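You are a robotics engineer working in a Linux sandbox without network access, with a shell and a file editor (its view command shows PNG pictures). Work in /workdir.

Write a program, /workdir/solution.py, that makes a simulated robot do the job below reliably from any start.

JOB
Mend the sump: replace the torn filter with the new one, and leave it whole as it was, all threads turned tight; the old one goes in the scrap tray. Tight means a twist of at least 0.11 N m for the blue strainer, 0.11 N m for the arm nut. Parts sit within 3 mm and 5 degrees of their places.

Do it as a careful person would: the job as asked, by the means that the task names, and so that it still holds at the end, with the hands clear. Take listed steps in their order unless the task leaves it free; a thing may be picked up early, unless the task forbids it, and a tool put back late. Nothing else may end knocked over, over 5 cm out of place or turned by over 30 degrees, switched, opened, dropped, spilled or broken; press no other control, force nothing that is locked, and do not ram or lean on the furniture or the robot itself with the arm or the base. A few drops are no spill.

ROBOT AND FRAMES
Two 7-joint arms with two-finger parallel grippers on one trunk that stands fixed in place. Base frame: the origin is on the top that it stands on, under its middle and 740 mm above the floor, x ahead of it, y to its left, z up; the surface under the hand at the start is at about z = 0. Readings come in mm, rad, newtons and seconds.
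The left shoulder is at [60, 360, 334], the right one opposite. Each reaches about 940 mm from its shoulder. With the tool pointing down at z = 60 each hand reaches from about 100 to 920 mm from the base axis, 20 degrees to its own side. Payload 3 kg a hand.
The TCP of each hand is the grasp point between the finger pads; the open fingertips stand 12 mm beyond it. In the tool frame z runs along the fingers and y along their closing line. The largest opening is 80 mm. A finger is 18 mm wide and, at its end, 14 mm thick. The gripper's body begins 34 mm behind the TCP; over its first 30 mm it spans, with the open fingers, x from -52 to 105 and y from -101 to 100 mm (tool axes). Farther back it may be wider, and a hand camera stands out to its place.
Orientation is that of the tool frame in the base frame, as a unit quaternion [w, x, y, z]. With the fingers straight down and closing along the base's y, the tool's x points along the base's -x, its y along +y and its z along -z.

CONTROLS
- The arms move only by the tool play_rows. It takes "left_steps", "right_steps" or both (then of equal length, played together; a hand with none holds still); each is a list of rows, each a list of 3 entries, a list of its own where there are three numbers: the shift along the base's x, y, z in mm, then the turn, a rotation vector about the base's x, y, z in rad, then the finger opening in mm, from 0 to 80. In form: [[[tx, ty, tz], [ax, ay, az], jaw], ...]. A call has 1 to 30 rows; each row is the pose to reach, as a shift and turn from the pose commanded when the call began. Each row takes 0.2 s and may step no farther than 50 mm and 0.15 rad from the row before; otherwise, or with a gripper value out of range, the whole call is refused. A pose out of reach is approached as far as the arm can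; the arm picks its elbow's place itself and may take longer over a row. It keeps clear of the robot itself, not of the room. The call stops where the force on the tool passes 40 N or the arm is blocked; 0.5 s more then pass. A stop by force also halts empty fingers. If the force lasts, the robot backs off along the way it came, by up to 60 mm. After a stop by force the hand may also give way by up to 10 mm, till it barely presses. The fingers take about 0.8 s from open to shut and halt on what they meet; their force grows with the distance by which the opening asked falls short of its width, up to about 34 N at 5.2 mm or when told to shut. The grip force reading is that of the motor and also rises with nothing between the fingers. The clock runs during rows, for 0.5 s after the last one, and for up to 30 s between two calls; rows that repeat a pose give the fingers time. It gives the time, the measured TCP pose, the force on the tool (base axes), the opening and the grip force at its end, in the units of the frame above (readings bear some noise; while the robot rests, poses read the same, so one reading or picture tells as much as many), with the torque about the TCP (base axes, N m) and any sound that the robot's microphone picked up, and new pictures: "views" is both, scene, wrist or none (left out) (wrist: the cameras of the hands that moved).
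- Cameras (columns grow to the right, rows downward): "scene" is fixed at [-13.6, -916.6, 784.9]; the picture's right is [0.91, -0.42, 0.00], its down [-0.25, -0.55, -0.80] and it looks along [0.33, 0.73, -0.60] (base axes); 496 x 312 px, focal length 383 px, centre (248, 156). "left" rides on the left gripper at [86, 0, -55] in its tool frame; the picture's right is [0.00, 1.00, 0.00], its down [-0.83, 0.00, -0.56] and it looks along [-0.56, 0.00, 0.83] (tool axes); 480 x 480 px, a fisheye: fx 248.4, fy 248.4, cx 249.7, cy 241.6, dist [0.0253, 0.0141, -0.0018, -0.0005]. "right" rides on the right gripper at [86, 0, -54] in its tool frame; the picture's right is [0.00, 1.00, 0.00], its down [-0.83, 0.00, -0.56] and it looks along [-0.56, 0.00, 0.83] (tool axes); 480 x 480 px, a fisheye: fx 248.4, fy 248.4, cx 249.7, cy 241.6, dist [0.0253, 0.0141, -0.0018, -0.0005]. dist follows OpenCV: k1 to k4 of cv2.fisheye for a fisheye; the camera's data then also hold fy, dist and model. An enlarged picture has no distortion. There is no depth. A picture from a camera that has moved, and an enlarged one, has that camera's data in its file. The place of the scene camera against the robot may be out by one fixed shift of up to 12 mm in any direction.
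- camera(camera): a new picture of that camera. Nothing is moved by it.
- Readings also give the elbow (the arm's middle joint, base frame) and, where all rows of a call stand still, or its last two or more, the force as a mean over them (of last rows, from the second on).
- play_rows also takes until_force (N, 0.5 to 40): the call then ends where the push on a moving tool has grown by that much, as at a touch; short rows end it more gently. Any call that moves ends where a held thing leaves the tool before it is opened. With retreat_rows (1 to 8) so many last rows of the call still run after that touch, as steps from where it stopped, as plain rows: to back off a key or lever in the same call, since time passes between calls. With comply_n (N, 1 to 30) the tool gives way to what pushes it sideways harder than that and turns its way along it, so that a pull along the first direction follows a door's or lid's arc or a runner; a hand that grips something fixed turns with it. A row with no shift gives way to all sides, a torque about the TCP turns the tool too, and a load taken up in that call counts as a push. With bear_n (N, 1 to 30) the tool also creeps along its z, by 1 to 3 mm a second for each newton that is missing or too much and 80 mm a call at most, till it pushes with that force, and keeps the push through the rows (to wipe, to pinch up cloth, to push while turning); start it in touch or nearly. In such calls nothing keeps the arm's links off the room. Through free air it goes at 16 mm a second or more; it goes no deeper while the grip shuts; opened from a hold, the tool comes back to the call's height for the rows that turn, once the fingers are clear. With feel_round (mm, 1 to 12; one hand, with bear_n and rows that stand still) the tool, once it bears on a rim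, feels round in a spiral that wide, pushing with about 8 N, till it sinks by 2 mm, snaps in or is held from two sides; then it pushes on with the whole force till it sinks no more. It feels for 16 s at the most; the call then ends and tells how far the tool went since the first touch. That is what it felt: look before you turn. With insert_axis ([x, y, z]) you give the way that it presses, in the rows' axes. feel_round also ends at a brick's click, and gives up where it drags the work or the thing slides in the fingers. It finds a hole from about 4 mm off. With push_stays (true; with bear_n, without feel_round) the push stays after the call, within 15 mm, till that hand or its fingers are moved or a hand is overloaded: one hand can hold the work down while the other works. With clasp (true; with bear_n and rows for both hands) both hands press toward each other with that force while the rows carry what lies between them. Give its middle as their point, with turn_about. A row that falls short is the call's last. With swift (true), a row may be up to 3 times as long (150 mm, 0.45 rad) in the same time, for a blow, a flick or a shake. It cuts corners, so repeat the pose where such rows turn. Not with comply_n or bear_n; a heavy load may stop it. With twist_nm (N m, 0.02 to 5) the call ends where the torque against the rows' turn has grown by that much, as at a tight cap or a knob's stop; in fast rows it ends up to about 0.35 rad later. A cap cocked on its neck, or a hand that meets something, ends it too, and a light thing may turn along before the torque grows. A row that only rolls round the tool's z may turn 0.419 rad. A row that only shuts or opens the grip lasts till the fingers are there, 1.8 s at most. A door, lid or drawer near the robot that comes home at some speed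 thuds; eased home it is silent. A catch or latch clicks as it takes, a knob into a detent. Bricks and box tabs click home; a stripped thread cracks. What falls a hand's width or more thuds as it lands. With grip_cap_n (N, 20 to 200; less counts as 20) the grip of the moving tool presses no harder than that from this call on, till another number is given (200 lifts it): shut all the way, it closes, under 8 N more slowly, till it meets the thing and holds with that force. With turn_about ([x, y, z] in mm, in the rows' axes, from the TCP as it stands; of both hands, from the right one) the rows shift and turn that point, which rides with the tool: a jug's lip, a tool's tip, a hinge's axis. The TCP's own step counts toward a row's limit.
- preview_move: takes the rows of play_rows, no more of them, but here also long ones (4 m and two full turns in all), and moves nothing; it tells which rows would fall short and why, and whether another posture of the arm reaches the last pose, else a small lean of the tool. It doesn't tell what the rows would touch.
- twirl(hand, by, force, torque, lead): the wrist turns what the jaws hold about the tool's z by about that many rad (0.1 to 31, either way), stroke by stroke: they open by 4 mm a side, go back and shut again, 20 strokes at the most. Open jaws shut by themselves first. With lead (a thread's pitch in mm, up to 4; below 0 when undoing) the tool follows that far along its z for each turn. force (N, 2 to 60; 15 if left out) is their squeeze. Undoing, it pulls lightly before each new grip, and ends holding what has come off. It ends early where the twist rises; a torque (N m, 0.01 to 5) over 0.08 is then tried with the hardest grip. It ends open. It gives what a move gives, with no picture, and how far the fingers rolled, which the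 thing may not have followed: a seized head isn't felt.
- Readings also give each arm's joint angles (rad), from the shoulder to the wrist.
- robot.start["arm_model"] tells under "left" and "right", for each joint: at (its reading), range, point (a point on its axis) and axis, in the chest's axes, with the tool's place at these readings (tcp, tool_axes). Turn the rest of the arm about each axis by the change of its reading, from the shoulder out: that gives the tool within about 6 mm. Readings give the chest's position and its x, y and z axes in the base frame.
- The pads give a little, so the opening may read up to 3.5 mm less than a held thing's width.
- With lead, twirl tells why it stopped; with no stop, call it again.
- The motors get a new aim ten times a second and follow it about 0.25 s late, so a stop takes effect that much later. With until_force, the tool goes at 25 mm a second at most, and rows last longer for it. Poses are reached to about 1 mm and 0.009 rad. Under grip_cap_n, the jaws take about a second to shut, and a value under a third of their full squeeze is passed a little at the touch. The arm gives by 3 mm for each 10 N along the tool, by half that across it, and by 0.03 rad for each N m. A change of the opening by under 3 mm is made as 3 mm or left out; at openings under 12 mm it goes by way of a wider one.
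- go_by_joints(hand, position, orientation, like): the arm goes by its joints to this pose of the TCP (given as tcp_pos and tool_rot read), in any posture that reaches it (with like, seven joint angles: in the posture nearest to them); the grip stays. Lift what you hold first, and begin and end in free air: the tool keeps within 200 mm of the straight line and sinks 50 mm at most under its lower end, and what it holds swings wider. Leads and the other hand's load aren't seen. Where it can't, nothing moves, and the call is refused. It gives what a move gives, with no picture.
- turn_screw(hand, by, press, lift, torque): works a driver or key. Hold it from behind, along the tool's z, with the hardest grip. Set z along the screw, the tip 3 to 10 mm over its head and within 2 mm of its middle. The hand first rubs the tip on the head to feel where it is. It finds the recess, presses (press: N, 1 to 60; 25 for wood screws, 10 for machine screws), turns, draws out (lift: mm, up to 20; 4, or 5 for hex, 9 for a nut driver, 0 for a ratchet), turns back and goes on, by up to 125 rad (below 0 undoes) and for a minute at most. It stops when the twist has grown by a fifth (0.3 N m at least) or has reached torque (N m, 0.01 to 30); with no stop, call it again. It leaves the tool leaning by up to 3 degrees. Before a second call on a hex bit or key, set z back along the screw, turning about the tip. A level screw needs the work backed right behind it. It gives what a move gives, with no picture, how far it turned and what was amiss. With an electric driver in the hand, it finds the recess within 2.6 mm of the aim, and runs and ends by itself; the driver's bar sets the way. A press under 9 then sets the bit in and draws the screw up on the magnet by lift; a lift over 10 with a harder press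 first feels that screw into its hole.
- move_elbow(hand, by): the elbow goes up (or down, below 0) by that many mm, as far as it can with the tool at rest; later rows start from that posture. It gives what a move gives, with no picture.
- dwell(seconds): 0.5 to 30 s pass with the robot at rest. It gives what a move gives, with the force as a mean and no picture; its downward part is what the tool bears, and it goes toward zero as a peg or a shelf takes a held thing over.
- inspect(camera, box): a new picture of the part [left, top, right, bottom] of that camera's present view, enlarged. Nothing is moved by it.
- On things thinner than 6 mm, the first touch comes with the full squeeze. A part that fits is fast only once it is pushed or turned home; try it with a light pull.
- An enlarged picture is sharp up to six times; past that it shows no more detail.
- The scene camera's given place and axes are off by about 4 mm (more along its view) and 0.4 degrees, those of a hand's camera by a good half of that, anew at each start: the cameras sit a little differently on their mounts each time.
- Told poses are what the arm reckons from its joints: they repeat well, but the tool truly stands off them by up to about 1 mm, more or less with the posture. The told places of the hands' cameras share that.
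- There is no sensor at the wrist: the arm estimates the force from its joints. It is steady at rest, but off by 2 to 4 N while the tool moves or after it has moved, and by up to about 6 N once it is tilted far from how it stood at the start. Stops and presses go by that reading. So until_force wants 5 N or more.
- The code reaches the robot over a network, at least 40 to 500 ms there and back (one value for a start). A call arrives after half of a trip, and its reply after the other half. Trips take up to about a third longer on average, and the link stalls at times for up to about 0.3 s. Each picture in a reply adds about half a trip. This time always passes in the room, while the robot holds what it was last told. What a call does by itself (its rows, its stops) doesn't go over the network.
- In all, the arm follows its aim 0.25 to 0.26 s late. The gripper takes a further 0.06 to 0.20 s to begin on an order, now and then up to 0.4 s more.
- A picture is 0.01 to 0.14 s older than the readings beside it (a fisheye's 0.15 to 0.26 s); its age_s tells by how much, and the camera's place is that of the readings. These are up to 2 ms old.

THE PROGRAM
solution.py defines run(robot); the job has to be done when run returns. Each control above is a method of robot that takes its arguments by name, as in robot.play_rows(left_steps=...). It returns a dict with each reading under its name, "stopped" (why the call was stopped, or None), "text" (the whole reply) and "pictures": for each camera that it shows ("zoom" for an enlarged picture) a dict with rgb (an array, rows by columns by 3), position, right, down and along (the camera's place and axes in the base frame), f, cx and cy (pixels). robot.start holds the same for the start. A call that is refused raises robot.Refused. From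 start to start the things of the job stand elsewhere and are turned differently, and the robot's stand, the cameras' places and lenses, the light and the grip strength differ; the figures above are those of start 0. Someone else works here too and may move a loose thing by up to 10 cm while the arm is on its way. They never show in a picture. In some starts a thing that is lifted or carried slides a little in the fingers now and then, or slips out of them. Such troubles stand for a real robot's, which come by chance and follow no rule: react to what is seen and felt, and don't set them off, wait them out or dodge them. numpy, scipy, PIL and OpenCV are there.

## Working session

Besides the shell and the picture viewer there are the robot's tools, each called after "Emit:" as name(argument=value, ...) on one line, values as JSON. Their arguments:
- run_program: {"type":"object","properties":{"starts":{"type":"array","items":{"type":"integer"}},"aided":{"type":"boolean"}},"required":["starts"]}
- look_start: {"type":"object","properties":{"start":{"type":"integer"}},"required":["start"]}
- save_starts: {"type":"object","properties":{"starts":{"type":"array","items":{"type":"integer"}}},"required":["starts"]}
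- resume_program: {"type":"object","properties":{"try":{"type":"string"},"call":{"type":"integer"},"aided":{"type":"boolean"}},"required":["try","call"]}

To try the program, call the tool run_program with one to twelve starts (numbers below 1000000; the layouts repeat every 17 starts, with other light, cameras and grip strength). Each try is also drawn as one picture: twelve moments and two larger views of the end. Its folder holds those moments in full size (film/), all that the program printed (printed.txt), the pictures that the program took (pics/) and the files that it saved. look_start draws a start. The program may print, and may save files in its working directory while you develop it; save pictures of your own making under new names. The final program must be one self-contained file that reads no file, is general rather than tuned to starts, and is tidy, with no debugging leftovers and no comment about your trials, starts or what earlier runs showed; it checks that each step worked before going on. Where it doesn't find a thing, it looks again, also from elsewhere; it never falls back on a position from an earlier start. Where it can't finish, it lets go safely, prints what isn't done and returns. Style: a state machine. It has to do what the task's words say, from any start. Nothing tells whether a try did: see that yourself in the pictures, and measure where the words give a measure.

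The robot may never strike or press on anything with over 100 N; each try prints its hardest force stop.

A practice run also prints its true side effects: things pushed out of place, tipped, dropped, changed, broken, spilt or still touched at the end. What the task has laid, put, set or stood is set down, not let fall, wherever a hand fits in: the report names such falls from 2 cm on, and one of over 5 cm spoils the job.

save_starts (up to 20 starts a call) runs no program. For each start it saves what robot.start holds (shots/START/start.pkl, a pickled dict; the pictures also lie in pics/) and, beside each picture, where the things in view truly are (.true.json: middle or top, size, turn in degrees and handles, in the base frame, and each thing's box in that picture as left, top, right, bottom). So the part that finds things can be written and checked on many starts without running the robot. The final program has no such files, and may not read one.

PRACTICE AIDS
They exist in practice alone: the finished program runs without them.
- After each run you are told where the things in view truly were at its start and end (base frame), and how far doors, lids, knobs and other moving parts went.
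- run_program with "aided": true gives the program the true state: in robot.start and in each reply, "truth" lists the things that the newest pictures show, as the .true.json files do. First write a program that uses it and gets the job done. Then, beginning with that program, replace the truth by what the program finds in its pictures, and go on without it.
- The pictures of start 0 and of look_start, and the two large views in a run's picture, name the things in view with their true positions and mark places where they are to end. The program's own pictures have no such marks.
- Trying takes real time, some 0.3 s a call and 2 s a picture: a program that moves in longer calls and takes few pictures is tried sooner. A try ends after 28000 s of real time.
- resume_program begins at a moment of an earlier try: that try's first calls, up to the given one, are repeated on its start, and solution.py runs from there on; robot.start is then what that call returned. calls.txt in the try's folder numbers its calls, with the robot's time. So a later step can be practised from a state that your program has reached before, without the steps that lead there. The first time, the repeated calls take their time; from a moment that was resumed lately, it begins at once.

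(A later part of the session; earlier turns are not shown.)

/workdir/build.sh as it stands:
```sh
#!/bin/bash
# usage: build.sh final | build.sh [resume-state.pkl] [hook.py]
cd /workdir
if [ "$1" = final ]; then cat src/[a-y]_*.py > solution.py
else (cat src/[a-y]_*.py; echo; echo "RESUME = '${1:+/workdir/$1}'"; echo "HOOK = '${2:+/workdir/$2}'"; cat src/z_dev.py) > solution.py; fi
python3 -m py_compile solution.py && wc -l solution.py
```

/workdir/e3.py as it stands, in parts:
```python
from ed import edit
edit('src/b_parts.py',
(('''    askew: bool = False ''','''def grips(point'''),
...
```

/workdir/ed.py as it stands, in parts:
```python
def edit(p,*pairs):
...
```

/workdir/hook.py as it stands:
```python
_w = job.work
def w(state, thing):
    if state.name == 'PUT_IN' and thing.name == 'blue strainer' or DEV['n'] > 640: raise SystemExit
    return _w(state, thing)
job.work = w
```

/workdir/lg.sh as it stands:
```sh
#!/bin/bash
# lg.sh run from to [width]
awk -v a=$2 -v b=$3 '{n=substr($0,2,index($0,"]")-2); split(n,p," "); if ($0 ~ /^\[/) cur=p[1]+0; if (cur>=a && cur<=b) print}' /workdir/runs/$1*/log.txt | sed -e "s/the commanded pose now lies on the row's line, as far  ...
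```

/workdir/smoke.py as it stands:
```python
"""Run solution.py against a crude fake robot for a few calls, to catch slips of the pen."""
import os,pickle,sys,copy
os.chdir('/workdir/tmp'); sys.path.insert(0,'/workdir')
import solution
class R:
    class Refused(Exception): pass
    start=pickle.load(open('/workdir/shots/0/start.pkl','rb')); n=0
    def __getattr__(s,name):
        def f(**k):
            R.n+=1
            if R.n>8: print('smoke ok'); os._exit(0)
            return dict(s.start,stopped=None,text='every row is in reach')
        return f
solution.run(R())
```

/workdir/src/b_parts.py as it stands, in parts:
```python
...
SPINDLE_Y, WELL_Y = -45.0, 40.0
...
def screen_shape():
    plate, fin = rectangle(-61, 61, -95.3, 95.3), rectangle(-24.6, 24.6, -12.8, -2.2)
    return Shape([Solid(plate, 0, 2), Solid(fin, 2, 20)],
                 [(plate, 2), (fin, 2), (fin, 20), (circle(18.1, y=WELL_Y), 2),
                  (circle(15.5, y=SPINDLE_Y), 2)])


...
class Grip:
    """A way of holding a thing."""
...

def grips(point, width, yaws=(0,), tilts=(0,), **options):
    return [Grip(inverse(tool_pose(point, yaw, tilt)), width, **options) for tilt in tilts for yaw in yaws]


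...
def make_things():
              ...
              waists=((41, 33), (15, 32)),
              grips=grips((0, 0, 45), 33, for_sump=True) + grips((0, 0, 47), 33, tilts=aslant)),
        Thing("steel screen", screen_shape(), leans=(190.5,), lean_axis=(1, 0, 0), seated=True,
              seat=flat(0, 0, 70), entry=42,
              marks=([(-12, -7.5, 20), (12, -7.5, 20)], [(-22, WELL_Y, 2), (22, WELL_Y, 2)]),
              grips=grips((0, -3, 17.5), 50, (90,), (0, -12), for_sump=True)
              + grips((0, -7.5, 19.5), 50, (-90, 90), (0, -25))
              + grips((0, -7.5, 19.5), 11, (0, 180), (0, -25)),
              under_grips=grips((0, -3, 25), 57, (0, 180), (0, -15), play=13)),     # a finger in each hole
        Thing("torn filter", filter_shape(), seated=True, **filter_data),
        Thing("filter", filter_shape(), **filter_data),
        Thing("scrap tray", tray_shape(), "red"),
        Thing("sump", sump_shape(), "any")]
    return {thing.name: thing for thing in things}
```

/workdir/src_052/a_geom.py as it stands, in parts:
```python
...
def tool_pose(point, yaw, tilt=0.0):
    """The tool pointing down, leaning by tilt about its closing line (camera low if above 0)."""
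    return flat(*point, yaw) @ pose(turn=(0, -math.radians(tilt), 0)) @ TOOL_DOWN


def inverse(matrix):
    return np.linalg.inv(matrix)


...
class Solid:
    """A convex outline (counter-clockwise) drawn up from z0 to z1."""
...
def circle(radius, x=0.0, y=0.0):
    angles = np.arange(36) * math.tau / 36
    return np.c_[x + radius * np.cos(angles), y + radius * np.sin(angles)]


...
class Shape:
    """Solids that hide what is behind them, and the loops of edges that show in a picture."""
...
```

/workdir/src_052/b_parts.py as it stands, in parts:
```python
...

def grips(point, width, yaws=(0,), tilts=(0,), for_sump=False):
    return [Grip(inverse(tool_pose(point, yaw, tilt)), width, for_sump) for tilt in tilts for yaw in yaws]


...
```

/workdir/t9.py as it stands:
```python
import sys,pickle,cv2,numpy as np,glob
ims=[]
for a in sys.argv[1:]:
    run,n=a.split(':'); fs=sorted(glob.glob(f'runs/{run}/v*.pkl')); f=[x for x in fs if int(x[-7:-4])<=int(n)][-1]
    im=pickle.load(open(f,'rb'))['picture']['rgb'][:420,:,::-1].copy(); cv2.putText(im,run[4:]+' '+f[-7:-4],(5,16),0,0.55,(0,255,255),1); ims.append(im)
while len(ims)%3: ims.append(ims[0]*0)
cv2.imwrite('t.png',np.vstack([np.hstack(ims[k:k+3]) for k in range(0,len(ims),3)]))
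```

```bash
cd /workdir; ./lg.sh 053_start110 439 480 200 | sed 's/ J \[[^]]*\]//' | grep -v "scrap tray\|torn filter\|arm nut\|spray arm\| sight " | cut -c1-185 | head -50;  python3 t9.py 053_start110:452 053_start110:456 053_start110:476
```

```text
[439 0.0] STATE FIND steel screen
[441 834.2] follow r 5 (366.3 -114.9 250.1 y83.8 l0.1) F [1.32,2.55,-0.04] Tz -0.14 o 0.0 
[442 834.2] photo examine<find<work
[442 834.2] locate [[.],steel screen:(515.6 -129.5 19.3 y-13.8 l169.5),[ 366.2 -114.9 162.7],250,[]] -> True 0.4s TRUE [515.0,-129.0,10.0] y-103.0 t169 [-18.0,38.0]
[444 839.0] follow r 15 (366.4 -115.3 249.9 y-6.4 l0.2) F [1.6,3.59,0.15] Tz -0.05 o 0.0 
[445 839.0] photo examine<find<work
[447 845.5] follow r 26 (366.1 -114.9 249.4 y173.6 l0.3) F [1.44,2.59,-0.75] Tz -0.04 o 0.0 
[448 845.5] photo examine<find<work
[448 845.5] locate [[.,.,.],steel screen:(515.4 -130.0 19.3 y-13.7 l169.5),[ 366.2 -114.9 162.7],200] -> True 1.8s TRUE [515.0,-129.0,10.0] y-103.0 t169 [-18.0,38.0]
[448 845.5] examine [steel screen:(515.4 -130.0 19.3 y-13.7 l169.5),(366.2 -114.9 162.7 y-15.9 l0.1)] -> True 2.7s TRUE [515.0,-129.0,10.0] y-103.0 t169 [-18.0,38.0]
[448 845.5] STATE TURN_OVER steel screen
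[448 845.5] plan [steel screen:(515.4 -130.0 19.3 y-13.7 l169.5),None,False] -> [<right (514.9 -132.0 24.8 y-13.7 l10.5) 3.96>,None] 0.0s
[450 854.1] follow r 27 (515.1 -131.9 134.9 y-13.8 l10.6) F [1.59,2.29,-2.38] Tz 0.02 o 69.8 
[451 854.1] photo sight<approach<fetch
[451 854.1] locate [[.],steel screen:(514.5 -129.5 19.3 y-13.6 l169.5),[ 515.4 -130. 19.3],160,[]] -> True 0.3s TRUE [515.0,-129.0,10.0] y-103.0 t169 [-18.0,38.0]
[453 856.2] follow r 3 (514.5 -132.2 95.3 y-13.8 l10.5) F [1.2,2.03,-0.04] Tz -0.02 o 69.8 
[454 856.2] photo sight<approach<fetch
[454 856.2] locate [[.],steel screen:(514.9 -128.4 19.3 y-13.6 l169.5),[ 514.5 -129.5 19.3],160,[]] -> True 0.3s TRUE [515.0,-129.0,10.0] y-103.0 t169 [-18.0,38.0]
[455 858.4] follow r 4 (514.4 -130.2 57.7 y-13.8 l10.5) F [2.6,1.9,-0.2] Tz 0.02 o 69.8 
[456 861.4] feel r 12 {uf: 7.0} (514.7 -130.6 24.7 y-13.8 l10.5) F [1.7,-0.1,-0.9] Tz -0.13 o 69.8 
[457 863.2] shut_on r 2 (514.8 -130.5 24.8 y-13.8 l10.5) F [1.74,0.12,-0.77] Tz -0.11 o 50.2 
[457 863.2] PRINT Trouble: the fingers didn't get hold of the steel screen.
[457 863.2] STATE RECOVER 
[458 864.3] open r 1 (514.8 -130.5 24.8 y-13.8 l10.5) F [1.75,0.04,-0.85] Tz -0.12 o 64.3 
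[459 867.4] feel r 12 {uf: 12} (514.3 -130.5 56.5 y-13.8 l10.5) F [3.0,1.7,-0.1] Tz -0.2 o 64.3 
[459 867.4] STATE FIND steel screen
[461 871.6] follow r 16 (514.9 -128.6 250.1 y71.8 l0.0) F [1.24,1.93,0.64] Tz -0.08 o 64.3 
[462 871.6] photo examine<find<work
[462 871.6] locate [[.],steel screen:(515.5 -127.7 19.3 y-13.9 l169.5),[ 514.9 -128.4 19.3],250,[]] -> True 0.4s TRUE [515.0,-128.0,10.0] y-103.0 t169 [-18.0,38.0]
[464 876.4] follow r 15 (515.1 -128.8 249.2 y-18.1 l0.3) F [2.81,1.59,-0.11] Tz -0.16 o 64.3 
[465 876.4] photo examine<find<work
[467 883.0] follow r 26 (515.2 -128.4 249.4 y161.9 l0.1) F [2.51,1.58,-1.54] Tz -0.1 o 64.3 
[468 883.0] photo examine<find<work
[468 883.0] locate [[.,.,.],steel screen:(515.3 -128.2 19.3 y-13.7 l169.5),[ 514.9 -128.4 19.3],200] -> True 1.3s TRUE [515.0,-128.0,10.0] y-103.0 t169 [-18.0,38.0]
[468 883.0] examine [steel screen:(515.3 -128.2 19.3 y-13.7 l169.5),(514.9 -128.4 19.3 y-13.6 l169.5)] -> True 2.4s TRUE [515.0,-128.0,10.0] y-103.0 t169 [-18.0,38.0]
[468 883.0] STATE TURN_OVER steel screen
[468 883.0] plan [steel screen:(515.3 -128.2 19.3 y-13.7 l169.5),None,False] -> [<right (514.8 -130.1 24.8 y-13.7 l10.5) 3.96>,None] 0.0s
[470 890.7] follow r 25 (514.5 -130.8 134.7 y-13.7 l10.5) F [2.46,1.63,0.25] Tz -0.14 o 70.3 
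[471 890.7] photo sight<approach<fetch
[471 890.7] locate [[.],steel screen:(514.7 -128.2 19.3 y-13.7 l169.5),[ 515.3 -128.2 19.3],160,[]] -> True 0.2s TRUE [515.0,-128.0,10.0] y-103.0 t169 [-18.0,38.0]
[473 892.8] follow r 3 (514.7 -130.3 94.7 y-13.7 l10.5) F [2.78,2.7,-1.7] Tz -0.02 o 70.3 
[474 892.8] photo sight<approach<fetch
[474 892.8] locate [[.],steel screen:(514.8 -127.5 19.3 y-13.7 l169.5),[ 514.7 -128.2 19.3],160,[]] -> True 0.3s TRUE [515.0,-128.0,10.0] y-103.0 t169 [-18.0,38.0]
[475 894.9] follow r 4 (514.3 -129.8 57.5 y-13.7 l10.5) F [2.2,2.8,-1.5] Tz 0.08 o 70.3 
[476 898.0] feel r 12 {uf: 7.0} (514.7 -129.4 24.4 y-13.7 l10.5) F [3.0,2.3,-1.1] Tz -0.02 o 70.3 
[477 900.0] shut_on r 2 (514.8 -129.3 24.5 y-13.7 l10.4) F [3.11,2.4,-0.85] Tz -0.05 o 50.2 
[477 900.0] PRINT Trouble: the fingers didn't get hold of the steel screen.
[477 900.0] STATE RECOVER 
[478 901.0] open r 1 (514.8 -129.3 24.5 y-13.7 l10.4) F [3.11,2.36,-0.96] Tz -0.05 o 64.2 
[479 904.1] feel r 12 {uf: 12} (514.3 -129.6 57.0 y-13.7 l10.4) F [2.3,3.1,1.9] Tz -0.14 o 64.2 
```

View /workdir/t.png

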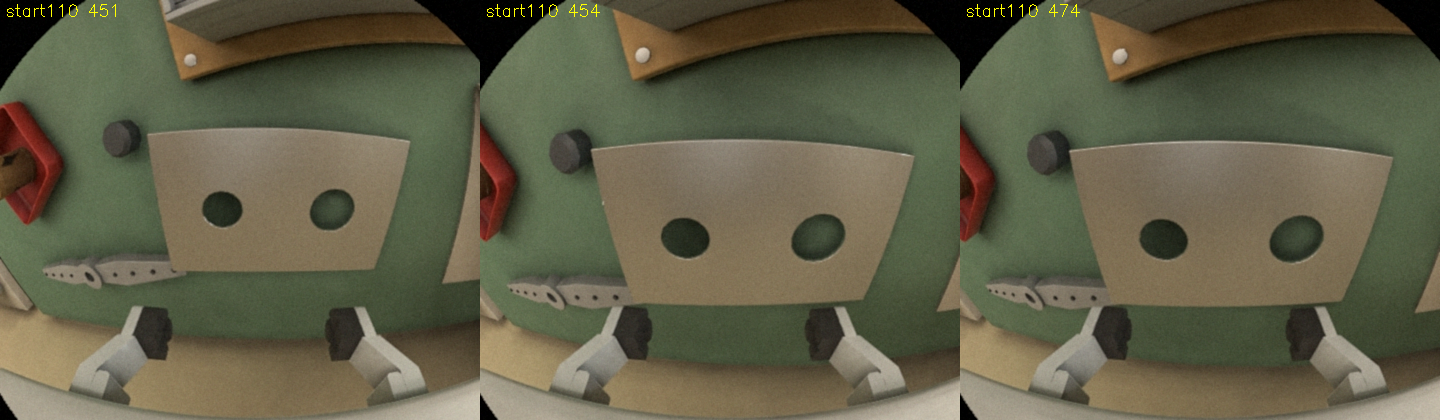

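```bash
cd /workdir && sed -i 's/under_grips=grips((0, -3, 25), 57, (0, 180), (0, -15), play=13)),     # a finger in each hole/under_grips=grips((0, -3.5, 25), 51, (0, 180), (0, -15))),      # a finger in each hole/' src/b_parts.py && python3 - <<'E'
from ed import edit
edit('src/b_parts.py',("""def grips(point, width, yaws=(0,), tilts=(0,), **options):
    return [Grip(inverse(tool_pose(point, yaw, tilt)), width, **options) for tilt in tilts for yaw in yaws]
""","""def grips(point, width, yaws=(0,), tilts=(0,), for_sump=False):
    return [Grip(inverse(tool_pose(point, yaw, tilt)), width, for_sump) for tilt in tilts for yaw in yaws]
"""))
E
grep -n under_grips= src/b_parts.py; ./build.sh runs/052_start110/state439.pkl hook.py
```

```text
212:              under_grips=grips((0, -3.5, 25), 51, (0, 180), (0, -15))),      # a finger in each hole
2259 solution.py
```

Emit:
resume_program(try="052_start110", call=439, aided=true)

```text
start 110: the program ran to its end; ended at 1025 s after 103 calls; force stops 0; side effects: none; picture: runs/054_start110/film.png
truly, at the start (base frame, mm): filter middle [266.0, -239.0, 29.0], turned 58.0 degrees; steel screen middle [320.0, -50.0, 81.0], turned -90.0 degrees; spray arm middle [320.0, -95.0, 123.0], turned -90.0 degrees; blue strainer middle [320.0, -10.0, 72.0], turned -90.0 degrees; arm nut middle [320.0, -95.0, 146.0], turned -90.0 degrees; scrap tray top [404.0, -423.0, 4.0], turned -67.0 degrees; scrap tray middle [404.0, -423.0, 14.0], turned -67.0 degrees; sump leaflet middle [536.0, 243.0, 133.0], turned -92.0 degrees
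truly, at the end (base frame, mm): filter middle [320.0, -10.0, 41.0], turned -59.0 degrees; steel screen middle [321.0, -50.0, 81.0], turned -90.0 degrees; spray arm middle [571.0, -389.0, 11.0], turned -90.0 degrees; blue strainer middle [350.0, 170.0, 25.0], turned -64.0 degrees; arm nut middle [443.0, -192.0, 11.0], turned -76.0 degrees; torn filter middle [439.0, -464.0, 33.0], turned -119.0 degrees; scrap tray top [406.0, -435.0, 4.0], turned -73.0 degrees; sump leaflet middle [536.0, 243.0, 133.0], turned -92.0 degrees; scrap tray middle [406.0, -435.0, 14.0], turned -73.0 degrees
@462 TURN_OVER steel screen: Trouble: the steel screen has slid in the fingers.
@487 TURN_OVER steel screen: Trouble: the steel screen slipped in the right hand.
```

```bash
cd /workdir && ./lg.sh 054_start110 455 520 200 | sed 's/ J \[[^]]*\]//' | grep -v "torn filter\|arm nut\|spray arm\| sight \|photo sight" | cut -c1-185 | head -70;  python3 t9.py 054_start110:458 054_start110:462 054_start110:485
```

```text
[455 859.2] follow r 4 (514.3 -130.2 57.3 y-13.5 l10.5) F [2.5,2.0,0.2] Tz -0.11 o 70.6 
[456 862.3] feel r 12 {uf: 7.0} (514.6 -129.7 24.9 y-13.5 l10.5) F [1.7,1.5,0.8] Tz 0.08 o 70.6 
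[457 863.9] shut_on r 2 (514.6 -129.7 24.8 y-13.5 l10.5) F [1.75,1.59,1.06] Tz 0.1 o 50.2 
[458 863.9] photo grasp<fetch<turn_over steel screen believed (515.2 -127.2 19.2 y-13.5 l169.5) TRUE [515.0,-128.0,10.0] y-103.0 t169 [-17.0,38.0]
[458 863.9] seen_in_hand [(515.1 -127.2 19.1 y-13.7 l169.5),1.00]
[459 866.4] feel r 7 {uf: 20} (514.4 -130.8 36.9 y-13.5 l10.5) F [2.0,3.0,-1.0] Tz -0.18 o 50.2 
[459 866.4] fetch [steel screen:None] -> right 1.4s
[461 871.1] follow r 18 (410.0 -360.7 449.7 y-0.1 l0.0) F [2.48,2.4,-1.23] Tz -0.14 o 50.2 
[462 871.1] photo check_grip<pass_over<turn_over steel screen believed (410.0 -357.2 444.7 y-0.1 l180.0) TRUE [410.0,-356.0,436.0] y-90.0 t180 [425.0,447.0]
[462 871.1] seen_in_hand [(414.9 -357.2 443.4 y-0.3 l165.5),1.00]
[462 871.1] PRINT Trouble: the steel screen has slid in the fingers.
[462 871.1] STATE RECOVER 
[462 871.1] spot [steel screen:None,(-0.1 0.0 20.2 y-0.2 l179.5),[<right None inf>],[ 409.9 -360.1 450. ],[[ 510. -150. 0.]],[]] -> (250.0 -609.9 20.2 y-90.2 l179.5) 0.3s
[464 876.0] follow r 15 (247.3 -606.7 100.3 y-90.3 l14.2) F [1.3,2.22,-1.06] Tz 0.05 o 50.2 
[465 876.0] photo check_grip<set_down<put_aside steel screen believed (250.8 -609.9 93.0 y-90.5 l179.7) TRUE [252.0,-604.0,87.0] y-180.0 t166 [62.0,112.0]
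[465 876.0] seen_in_hand [(250.8 -610.5 93.4 y-90.3 l179.7),1.00]
[466 880.9] feel r 28 {uf: 7.0} (246.7 -606.4 29.3 y-90.2 l13.8) F [2.0,1.5,2.3] Tz 0.17 o 50.2 ["row 19: FORCE; "]
[467 882.0] open r 1 (246.7 -606.4 29.2 y-90.2 l13.8) F [2.39,1.15,1.33] Tz 0.15 o 63.1 
[468 883.3] feel r 3 {uf: 5} (247.1 -606.6 25.7 y-90.2 l13.8) F [3.1,1.3,0.7] Tz 0.3 o 63.1 
[469 884.4] open r 1 (247.0 -606.6 25.7 y-90.2 l13.8) F [2.86,1.23,0.76] Tz 0.3 o 77.2 
[470 887.5] feel r 12 {uf: 12} (247.0 -606.6 57.0 y-90.2 l13.7) F [2.1,1.5,-0.2] Tz 0.0 o 77.2 
[472 889.1] follow r 3 (246.9 -606.9 88.2 y-90.3 l14.2) F [1.56,2.09,0.57] Tz 0.04 o 77.2 
[473 889.1] locate [[.],steel screen:(253.6 -600.3 19.3 y-90.5 l169.5),[ 250.2 -610.3 22.5],160,[]] -> True 0.3s TRUE [251.0,-601.0,10.0] y180.0 t169 [-18.0,38.0]
[473 889.1] set_down [right,(250.0 -609.9 20.2 y-90.2 l179.5)] -> None 0.9s
[473 889.1] STATE TURN_OVER steel screen
[473 889.1] plan [steel screen:(253.6 -600.3 19.3 y-90.5 l169.5),None,False] -> [<right (251.1 -600.3 24.9 y-90.5 l10.5) 4.20>,None] 0.0s
[475 892.1] follow r 6 (251.2 -600.5 134.9 y-90.6 l10.5) F [1.3,2.58,-2.42] Tz -0.1 o 71.2 
[476 892.1] locate [[.],steel screen:(252.5 -601.4 19.3 y-90.2 l169.5),[ 253.6 -600.3 19.3],160,[]] -> True 0.3s TRUE [251.0,-601.0,10.0] y180.0 t169 [-18.0,38.0]
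[478 894.3] follow r 3 (251.3 -600.8 95.1 y-90.6 l10.5) F [2.38,1.84,-0.94] Tz 0.16 o 71.2 
[479 894.3] locate [[.],steel screen:(255.0 -601.2 19.3 y-90.4 l169.5),[ 252.5 -601.4 19.3],160,[]] -> True 0.4s TRUE [251.0,-601.0,10.0] y180.0 t169 [-18.0,38.0]
[480 896.6] follow r 4 (252.3 -601.1 57.7 y-90.3 l10.6) F [3.0,2.6,-0.4] Tz 0.08 o 71.2 
[481 899.7] feel r 12 {uf: 7.0} (253.0 -600.9 25.0 y-90.2 l10.6) F [3.1,2.3,-1.2] Tz 0.14 o 71.2 
[482 901.6] shut_on r 2 (252.9 -600.8 25.0 y-90.2 l10.6) F [3.29,2.1,-0.98] Tz 0.11 o 50.5 
[483 901.6] photo grasp<fetch<turn_over steel screen believed (255.4 -600.8 19.4 y-90.2 l169.4) TRUE [255.0,-601.0,10.0] y180.0 t170 [-17.0,37.0]
[483 901.6] seen_in_hand [(255.5 -601.2 19.9 y-90.5 l169.5),0.93]
[484 904.1] feel r 7 {uf: 20} (252.2 -601.4 37.2 y-90.3 l10.6) F [2.9,2.4,-0.1] Tz 0.03 o 50.5 
[484 904.1] fetch [steel screen:None] -> right 1.2s
[486 908.5] follow r 19 (409.6 -363.6 446.5 y-1.1 l0.3) F [1.8,1.7,0.4] Tz -0.14 o 16.5 ['heard: thud','row 17: the held thing left the tool; the commanded pose is n
[487 911.2] after_slip r 0 {'seconds': 2} (409.6 -363.8 446.4 y-1.3 l0.3) F [1.65,2.07,0.44] Tz -0.14 o 0.0 
[487 911.2] PRINT Trouble: the steel screen slipped in the right hand.
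[487 911.2] STATE RECOVER 
[487 911.2] STATE FIND steel screen
[489 914.0] follow r 9 (409.8 -360.5 249.6 y45.0 l0.1) F [3.21,1.83,-0.83] Tz 0.02 o 0.0 
[490 914.0] photo examine<find<work
[490 914.0] locate [[.],steel screen:(386.8 -357.4 19.3 y-35.3 l169.5),[ 409.7 -360.3 441.4],250,[]] -> True 0.5s TRUE [386.0,-353.0,34.0] y-125.0 t13 [0.0,68.0]
[492 919.0] follow r 15 (410.0 -360.5 249.9 y-44.9 l0.2) F [2.32,2.16,-0.66] Tz -0.03 o 0.0 
[493 919.0] photo examine<find<work
[495 925.6] follow r 26 (409.7 -360.2 250.0 y135.1 l0.1) F [2.96,3.53,0.39] Tz -0.03 o 0.0 
[496 925.6] photo examine<find<work
[496 925.6] locate [[.,.,.],steel screen:(386.8 -357.4 19.3 y-35.3 l169.5),[ 409.7 -360.3 441.4],200] -> False 1.3s TRUE [386.0,-353.0,34.0] y-125.0 t13 [0.0,68.0]
[496 925.6] examine [steel screen:(386.4 -356.3 24.6 y-35.5 l12.5),(409.7 -360.3 441.4 y-1.3 l179.7)] -> True 25.8s TRUE [386.0,-353.0,34.0] y-125.0 t13 [0.0,68.0]
[496 925.6] STATE SET_RIGHT steel screen
[496 925.6] plan [steel screen:(386.4 -356.3 24.6 y-35.5 l12.5),None,False] -> [<right (383.7 -355.0 42.1 y55.9 l22.2) 0.11>,None] 0.0s
[498 955.4] follow r 20 (383.8 -355.4 152.0 y55.8 l22.0) F [1.84,2.19,-0.37] Tz -0.11 o 69.6 
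[499 955.4] confirm [.,steel screen:(386.5 -355.9 25.3 y-35.4 l13.0)] -> True 0.0s TRUE [386.0,-353.0,34.0] y-125.0 t13 [0.0,68.0]
[501 957.7] follow r 5 (383.8 -355.2 97.1 y55.8 l22.0) F [3.53,3.08,-1.25] Tz -0.15 o 69.6 
[502 957.7] confirm [.,steel screen:(385.6 -356.1 24.5 y-35.5 l12.8)] -> True 0.0s TRUE [386.0,-353.0,34.0] y-125.0 t13 [0.0,68.0]
[503 959.5] follow r 4 (383.1 -355.3 71.3 y55.8 l21.9) F [2.5,3.2,-1.6] Tz -0.1 o 69.6 
[504 960.6] follow r 2 (381.9 -354.4 71.5 y55.8 l22.5) F [2.6,3.0,-1.6] Tz -0.04 o 69.6 
[505 961.7] follow r 2 (383.0 -354.6 71.4 y55.8 l22.5) F [2.7,3.4,-1.2] Tz -0.04 o 69.6 
[506 964.6] feel r 11 {uf: 7.0} (382.9 -354.8 41.7 y56.1 l22.0) F [2.0,1.7,-0.5] Tz 0.01 o 69.6 
[507 966.4] shut_on r 2 (383.1 -354.7 41.8 y56.1 l22.0) F [1.97,1.63,-0.36] Tz 0.05 o 49.6 
[508 966.4] photo grasp<fetch<clear_away steel screen believed (386.1 -355.9 24.3 y-35.3 l12.7) TRUE [386.0,-353.0,34.0] y-125.0 t13 [0.0,68.0]
[508 966.4] seen_in_hand [(385.7 -356.1 24.9 y-35.4 l12.9),0.86]
[509 971.9] feel r 22 {uf: 20} (382.5 -354.8 124.3 y56.1 l22.1) F [2.3,3.0,-2.3] Tz -0.25 o 49.5 
[509 971.9] fetch [steel screen:None] -> right 0.6s
[509 971.9] spot [steel screen:None,(0.0 -0.0 0.0 y-90.0 l0.0),[<right None inf>],[ 382.6 -354.8 124. ],[[ 510. -150. 0.]],[]] -> (270.0 -590.0 0.0 y-105.0 l0.0) 0.3s
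[511 975.7] follow r 12 (266.9 -589.4 90.2 y-14.9 l11.9) F [4.42,2.65,-2.31] Tz 0.22 o 49.5 
[512 975.7] photo check_grip<set_down<put_aside steel screen believed (269.8 -590.2 72.7 y-104.9 l0.2) TRUE [272.0,-591.0,77.0] y165.0 t1 [65.0,90.0]
[512 975.7] seen_in_hand [(270.6 -590.5 67.4 y-104.9 l0.2),0.81]
```

View /workdir/t.png

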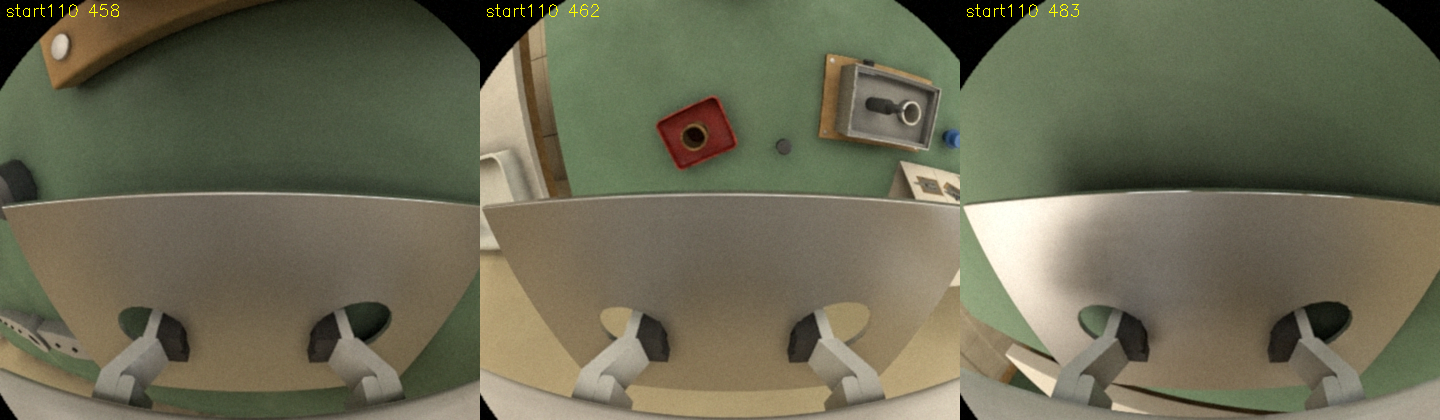

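```bash
cd /workdir && python3 - <<'E'
from ed import edit
edit('src/b_parts.py',("""              under_grips=grips((0, -3.5, 25), 51, (0, 180), (0, -15))),      # a finger in each hole
""","""              under_grips=grips((0, -78, 19), 35, (0, 180))       # one finger goes through the small hole
              + grips((-38, SPINDLE_Y, 19), 45, (-90, 90)) + grips((38, SPINDLE_Y, 19), 45, (-90, 90))),
"""))
E
./build.sh runs/052_start110/state439.pkl hook.py
```

```text
2260 solution.py
```

Emit:
resume_program(try="052_start110", call=439, aided=true)

```text
start 110: the program ran to its end; ended at 1167 s after 209 calls; force stops 0; side effects: none; picture: runs/055_start110/film.png
truly, at the start (base frame, mm): filter middle [266.0, -239.0, 29.0], turned 58.0 degrees; steel screen middle [320.0, -50.0, 81.0], turned -90.0 degrees; spray arm middle [320.0, -95.0, 123.0], turned -90.0 degrees; blue strainer middle [320.0, -10.0, 72.0], turned -90.0 degrees; arm nut middle [320.0, -95.0, 146.0], turned -90.0 degrees; scrap tray top [404.0, -423.0, 4.0], turned -67.0 degrees; scrap tray middle [404.0, -423.0, 14.0], turned -67.0 degrees; sump leaflet middle [536.0, 243.0, 133.0], turned -92.0 degrees
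truly, at the end (base frame, mm): filter middle [320.0, -10.0, 41.0], turned -59.0 degrees; steel screen middle [516.0, -130.0, 10.0], turned -102.0 degrees; spray arm middle [571.0, -389.0, 11.0], turned -90.0 degrees; blue strainer middle [350.0, 170.0, 25.0], turned -64.0 degrees; arm nut middle [430.0, -251.0, 11.0], turned -129.0 degrees; torn filter middle [405.0, -424.0, 33.0], turned -130.0 degrees; scrap tray top [404.0, -423.0, 4.0], turned -67.0 degrees; scrap tray middle [404.0, -423.0, 14.0], turned -67.0 degrees; sump leaflet middle [536.0, 243.0, 133.0], turned -92.0 degrees
@458 TURN_OVER steel screen: Trouble: the steel screen isn't where it was.
@475 TURN_OVER steel screen: Trouble: the steel screen isn't where it was.
@565 TURN_OVER steel screen: Trouble: the steel screen isn't between the fingers as it should be.
@603 TURN_OVER steel screen: Trouble: the steel screen isn't between the fingers as it should be.
```

```bash
cd /workdir && (./lg.sh 055_start110 448 459 200;./lg.sh 055_start110 556 566 200) | sed 's/ J \[[^]]*\]//' | grep -v "torn filter\|arm nut\|spray arm\| sight \|photo sight" | cut -c1-185 | head -70;  python3 t9.py 055_start110:452 055_start110:458 055_start110:565
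```

```text
[448 845.5] photo examine<find<work
[448 845.5] locate [[.,.,.],steel screen:(515.3 -130.2 19.3 y-13.8 l169.5),[ 366.2 -114.9 162.7],200] -> True 1.9s TRUE [515.0,-129.0,10.0] y-103.0 t169 [-18.0,38.0]
[448 845.5] examine [steel screen:(515.3 -130.2 19.3 y-13.8 l169.5),(366.2 -114.9 162.7 y-15.9 l0.1)] -> True 2.8s TRUE [515.0,-129.0,10.0] y-103.0 t169 [-18.0,38.0]
[448 845.5] STATE TURN_OVER steel screen
[448 845.5] plan [steel screen:(515.3 -130.2 19.3 y-13.8 l169.5),None,False] -> [<left (541.6 -182.4 26.6 y-103.8 l10.5) 3.93>,None] 0.0s
[450 853.8] follow r 25 (480.1 -360.0 449.7 y-0.1 l0.3) F [2.02,2.15,-0.44] Tz 0.06 o 0.0 
[451 857.8] swing r 0 (-118.5 -741.0 449.8 y-114.9 l0.3) F [3.3,1.9,0.4] Tz 0.01 o 0.0 
[452 859.7] swing l 0 (480.3 358.4 449.7 y0.3 l0.2) F [0.3,1.1,1.6] Tz -0.02 o 61.3 
[454 866.3] follow l 24 (541.9 -182.0 136.4 y-103.7 l10.5) F [-0.33,1.11,3.17] Tz -0.12 o 65.2 
[455 866.3] locate [[.],steel screen:(516.1 -128.7 19.3 y-13.4 l169.5),[ 515.3 -130.2 19.3],160,[]] -> True 0.2s TRUE [515.0,-129.0,10.0] y-103.0 t169 [-18.0,38.0]
[457 868.9] follow l 5 (541.6 -182.2 87.3 y-103.7 l10.5) F [0.47,0.71,1.73] Tz -0.08 o 65.2 
[458 868.9] locate [[.],steel screen:(516.1 -128.7 19.3 y-13.4 l169.5),[ 516.1 -128.7 19.3],160,[]] -> False 0.1s TRUE [515.0,-129.0,10.0] y-103.0 t169 [-18.0,38.0]
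[458 868.9] PRINT Trouble: the steel screen isn't where it was.
[458 868.9] STATE RECOVER 
[459 870.6] open l 1 (541.6 -182.2 87.5 y-103.7 l10.5) F [0.65,0.66,1.89] Tz -0.06 o 79.3 
[556 1024.2] follow l 13 (542.1 -179.3 137.4 y-103.6 l10.5) F [0.99,0.47,0.92] Tz -0.04 o 65.2 
[557 1024.2] locate [[.],steel screen:(516.0 -128.1 19.3 y-13.5 l169.5),[ 515.7 -127.4 19.3],160,[]] -> True 0.2s TRUE [515.0,-129.0,10.0] y-103.0 t169 [-18.0,38.0]
[559 1026.7] follow l 5 (542.8 -180.0 88.3 y-103.6 l10.5) F [0.06,0.99,2.67] Tz 0.02 o 65.2 
[560 1026.7] locate [[.],steel screen:(515.9 -128.4 19.3 y-13.4 l169.5),[ 516. -128.1 19.3],160,[]] -> True 0.2s TRUE [515.0,-129.0,10.0] y-103.0 t169 [-18.0,38.0]
[561 1028.7] follow l 4 (542.5 -181.1 58.5 y-103.6 l10.5) F [-0.3,2.8,3.4] Tz -0.12 o 65.2 
[562 1029.8] follow l 2 (542.8 -180.6 58.4 y-103.1 l10.5) F [-0.3,1.0,1.4] Tz -0.17 o 65.2 
[563 1032.9] feel l 12 {uf: 7.0} (542.8 -180.0 27.6 y-103.1 l10.5) F [-0.2,1.9,2.0] Tz -0.19 o 65.2 
[564 1034.4] shut_on l 2 (542.9 -180.0 27.7 y-103.1 l10.5) F [-0.19,1.79,2.17] Tz -0.2 o 44.9 
[565 1034.4] photo grasp<fetch<turn_over steel screen believed (516.0 -128.1 20.4 y-13.1 l169.5) TRUE [515.0,-129.0,10.0] y-103.0 t169 [-18.0,38.0]
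[565 1034.4] seen_in_hand [(516.0 -128.1 20.4 y-13.1 l169.5),0.00]
[565 1034.4] PRINT Trouble: the steel screen isn't between the fingers as it should be.
[565 1034.4] STATE RECOVER 
[566 1035.8] open l 1 (542.9 -180.0 27.6 y-103.1 l10.5) F [-0.18,1.77,2.12] Tz -0.21 o 58.8 
```

View /workdir/t.png

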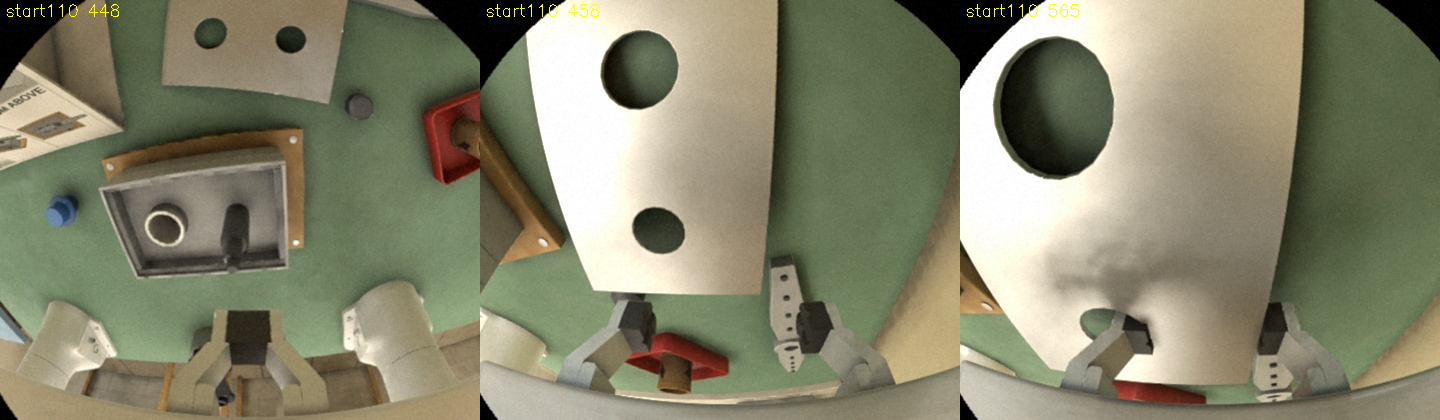

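```bash
cd /workdir && python3 - <<'E'
from ed import edit
edit('src/b_parts.py',("""    return Shape([Solid(plate, 0, 2), Solid(fin, 2, 20)],
                 [(plate, 2), (fin, 2), (fin, 20), (circle(18.1, y=WELL_Y), 2),
                  (circle(15.5, y=SPINDLE_Y), 2)])
""","""    holes = [(hole, z) for hole in (circle(18.1, y=WELL_Y), circle(15.5, y=SPINDLE_Y)) for z in (0, 2)]
    return Shape([Solid(plate, 0, 2), Solid(fin, 2, 20)], [(plate, 2), (fin, 2), (fin, 20), *holes])
"""))
E
./build.sh runs/052_start110/state439.pkl hook.py
```

```text
2259 solution.py
```

Emit:
resume_program(try="052_start110", call=439, aided=true)

```text
start 110: the program ran to its end; ended at 1051 s after 118 calls; force stops 0; side effects: none; picture: runs/056_start110/film.png
truly, at the start (base frame, mm): filter middle [266.0, -239.0, 29.0], turned 58.0 degrees; steel screen middle [320.0, -50.0, 81.0], turned -90.0 degrees; spray arm middle [320.0, -95.0, 123.0], turned -90.0 degrees; blue strainer middle [320.0, -10.0, 72.0], turned -90.0 degrees; arm nut middle [320.0, -95.0, 146.0], turned -90.0 degrees; scrap tray top [404.0, -423.0, 4.0], turned -67.0 degrees; scrap tray middle [404.0, -423.0, 14.0], turned -67.0 degrees; sump leaflet middle [536.0, 243.0, 133.0], turned -92.0 degrees
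truly, at the end (base frame, mm): filter middle [320.0, -10.0, 41.0], turned -59.0 degrees; steel screen middle [320.0, -50.0, 81.0], turned -90.0 degrees; spray arm middle [571.0, -389.0, 11.0], turned -90.0 degrees; blue strainer middle [350.0, 170.0, 25.0], turned -64.0 degrees; arm nut middle [430.0, -251.0, 11.0], turned -129.0 degrees; torn filter middle [405.0, -424.0, 33.0], turned -130.0 degrees; scrap tray top [404.0, -423.0, 4.0], turned -67.0 degrees; sump leaflet middle [536.0, 243.0, 133.0], turned -92.0 degrees; scrap tray middle [404.0, -423.0, 14.0], turned -67.0 degrees
@526 PUT_IN steel screen: Trouble: the steel screen slipped in the right hand.
```

```bash
cd /workdir && ./lg.sh 056_start110 458 560 200 | sed 's/ J \[[^]]*\]//' | grep "STATE\|PRINT\|believed\|seen_in\|shut_on\|plan\|examine \|pass_over" | cut -c1-185 | head -70;  python3 t9.py 056_start110:470 056_start110:478 056_start110:490
```

```text
[461 876.2] shut_on l 2 (541.9 -179.5 26.2 y-103.6 l10.3) F [-0.19,1.08,2.44] Tz 0.02 o 44.5 
[462 876.2] photo grasp<fetch<turn_over steel screen believed (515.4 -127.4 19.1 y-13.6 l169.7) TRUE [514.0,-129.0,10.0] y-103.0 t169 [-18.0,38.0]
[462 876.2] seen_in_hand [(515.9 -126.7 20.1 y-14.1 l169.8),0.98]
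[466 885.0] photo check_grip<pass_over<turn_over steel screen believed (364.7 321.5 450.6 y90.0 l179.6) TRUE [365.0,321.0,442.0] y0.0 t180 [430.0,453.0]
[466 885.0] seen_in_hand [(363.6 321.7 452.3 y89.6 l179.7),0.90]
[470 898.3] photo pass_over<turn_over<work
[471 902.5] pass_over r 16 {uf: 7} (301.1 -16.8 412.3 y90.5 l90.5) F [2.1,2.5,3.8] Tz 0.42 o 70.2 
[472 904.0] shut_on r 2 (301.8 -16.6 412.2 y90.5 l90.5) F [2.85,2.72,4.08] Tz -0.05 o 49.6 
[482 924.5] photo check_grip<set_down<put_aside steel screen believed (409.6 -610.4 73.4 y90.1 l0.3) TRUE [411.0,-610.0,85.0] y0.0 t1 [73.0,97.0]
[482 924.5] seen_in_hand [(409.1 -610.7 74.6 y89.8 l0.3),0.88]
[490 937.7] STATE PUT_IN steel screen
[490 937.7] plan [steel screen:(409.9 -610.4 0.0 y89.8 l0.0),(320.7 -50.0 70.0 y0.0 l0.0),True] -> [<right (417.4 -610.4 19.5 y-0.2 l0.0) 0.31>,<right (320.7 -53.0 87.5 y90.0 l0.0) 0.00
[499 950.3] shut_on r 2 (417.5 -610.2 19.4 y-0.2 l0.2) F [3.96,2.93,0.02] Tz -0.03 o 49.6 
[500 950.3] photo grasp<fetch<put_in steel screen believed (410.0 -610.1 -0.1 y89.8 l0.2) TRUE [411.0,-610.0,11.0] y0.0 t0 [0.0,21.0]
[500 950.3] seen_in_hand [(409.9 -610.2 0.5 y89.8 l0.4),0.91]
[504 959.1] photo check_grip<set_down<fetch steel screen believed (550.2 -110.0 73.0 y75.3 l0.2) TRUE [551.0,-110.0,84.0] y-14.0 t0 [73.0,95.0]
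[504 959.1] seen_in_hand [(550.1 -110.2 73.8 y75.3 l0.1),0.85]
[512 972.6] plan [steel screen:(550.0 -111.0 0.0 y75.3 l0.0),(320.7 -50.0 70.0 y0.0 l0.0),True] -> [<right (552.9 -111.7 17.5 y165.3 l0.0) 0.05>,None] 0.0s
[521 989.3] shut_on r 2 (552.8 -111.9 18.2 y165.3 l0.2) F [3.57,2.09,0.35] Tz -0.01 o 49.6 
[522 989.3] photo grasp<fetch<put_in steel screen believed (549.9 -111.2 0.7 y75.3 l0.2) TRUE [550.0,-111.0,11.0] y-14.0 t0 [0.0,21.0]
[522 989.3] seen_in_hand [(549.9 -111.9 1.1 y75.2 l0.1),0.89]
[526 996.4] PRINT Trouble: the steel screen slipped in the right hand.
[526 996.4] STATE RECOVER 
[526 996.4] STATE FIND steel screen
[535 1011.9] examine [steel screen:(550.3 -110.8 0.0 y75.4 l0.0),(549.6 -110.8 182.5 y75.3 l0.0)] -> True 3.2s TRUE [550.0,-109.0,11.0] y-14.0 t0 [0.0,21.0]
[535 1011.9] STATE PUT_IN steel screen
[535 1011.9] plan [steel screen:(550.3 -110.8 0.0 y75.4 l0.0),(320.7 -50.0 70.0 y0.0 l0.0),True] -> [<right (553.2 -111.5 17.5 y165.4 l0.0) 0.05>,None] 0.0s
[544 1026.1] shut_on r 2 (552.3 -110.6 17.4 y165.2 l0.3) F [2.51,3.07,0.44] Tz -0.09 o 49.6 
[545 1026.1] photo grasp<fetch<put_in steel screen believed (549.5 -109.8 -0.1 y75.2 l0.3) TRUE [550.0,-110.0,11.0] y-14.0 t0 [0.0,21.0]
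[545 1026.1] seen_in_hand [(550.0 -110.9 1.1 y75.4 l0.1),0.87]
[549 1035.4] photo check_grip<line_up<insert steel screen believed (319.8 -51.6 163.0 y-0.3 l0.2) TRUE [319.0,-51.0,175.0] y-90.0 t0 [164.0,187.0]
[549 1035.4] seen_in_hand [(319.3 -52.9 164.3 y-0.2 l0.5),0.86]
```

View /workdir/t.png

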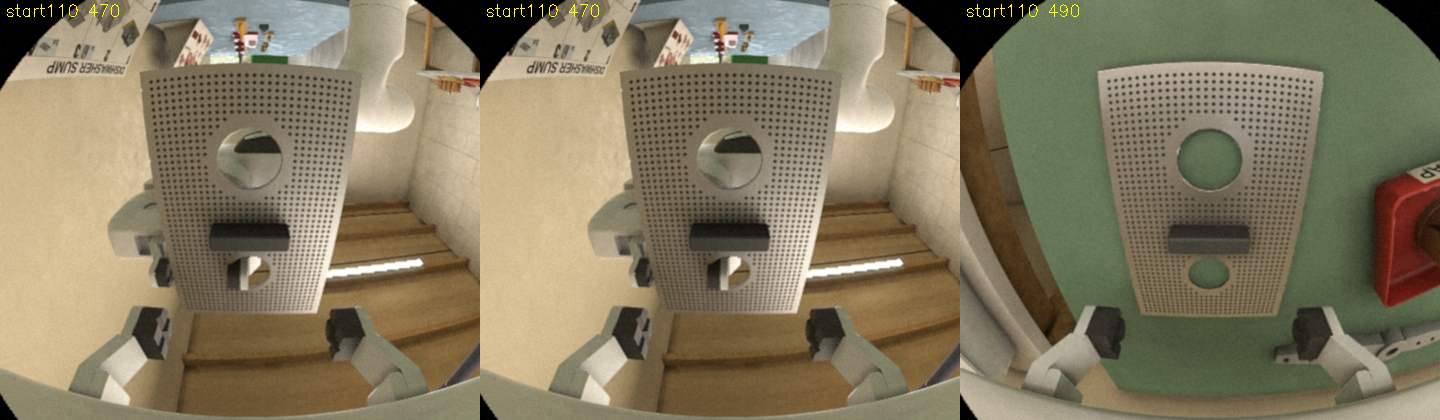

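```bash
cd /workdir && (echo "SALT=3; MOST=3; CHANCE=0.4; ONLY=()"; cat drops2.py) > hook.py && ./build.sh "" hook.py && python3 -u smoke.py | tail -2; df -h /workdir | tail -1
```

```text
2259 solution.py
smoke ok
/dev/vda        252G   12G   71G  14% /
```

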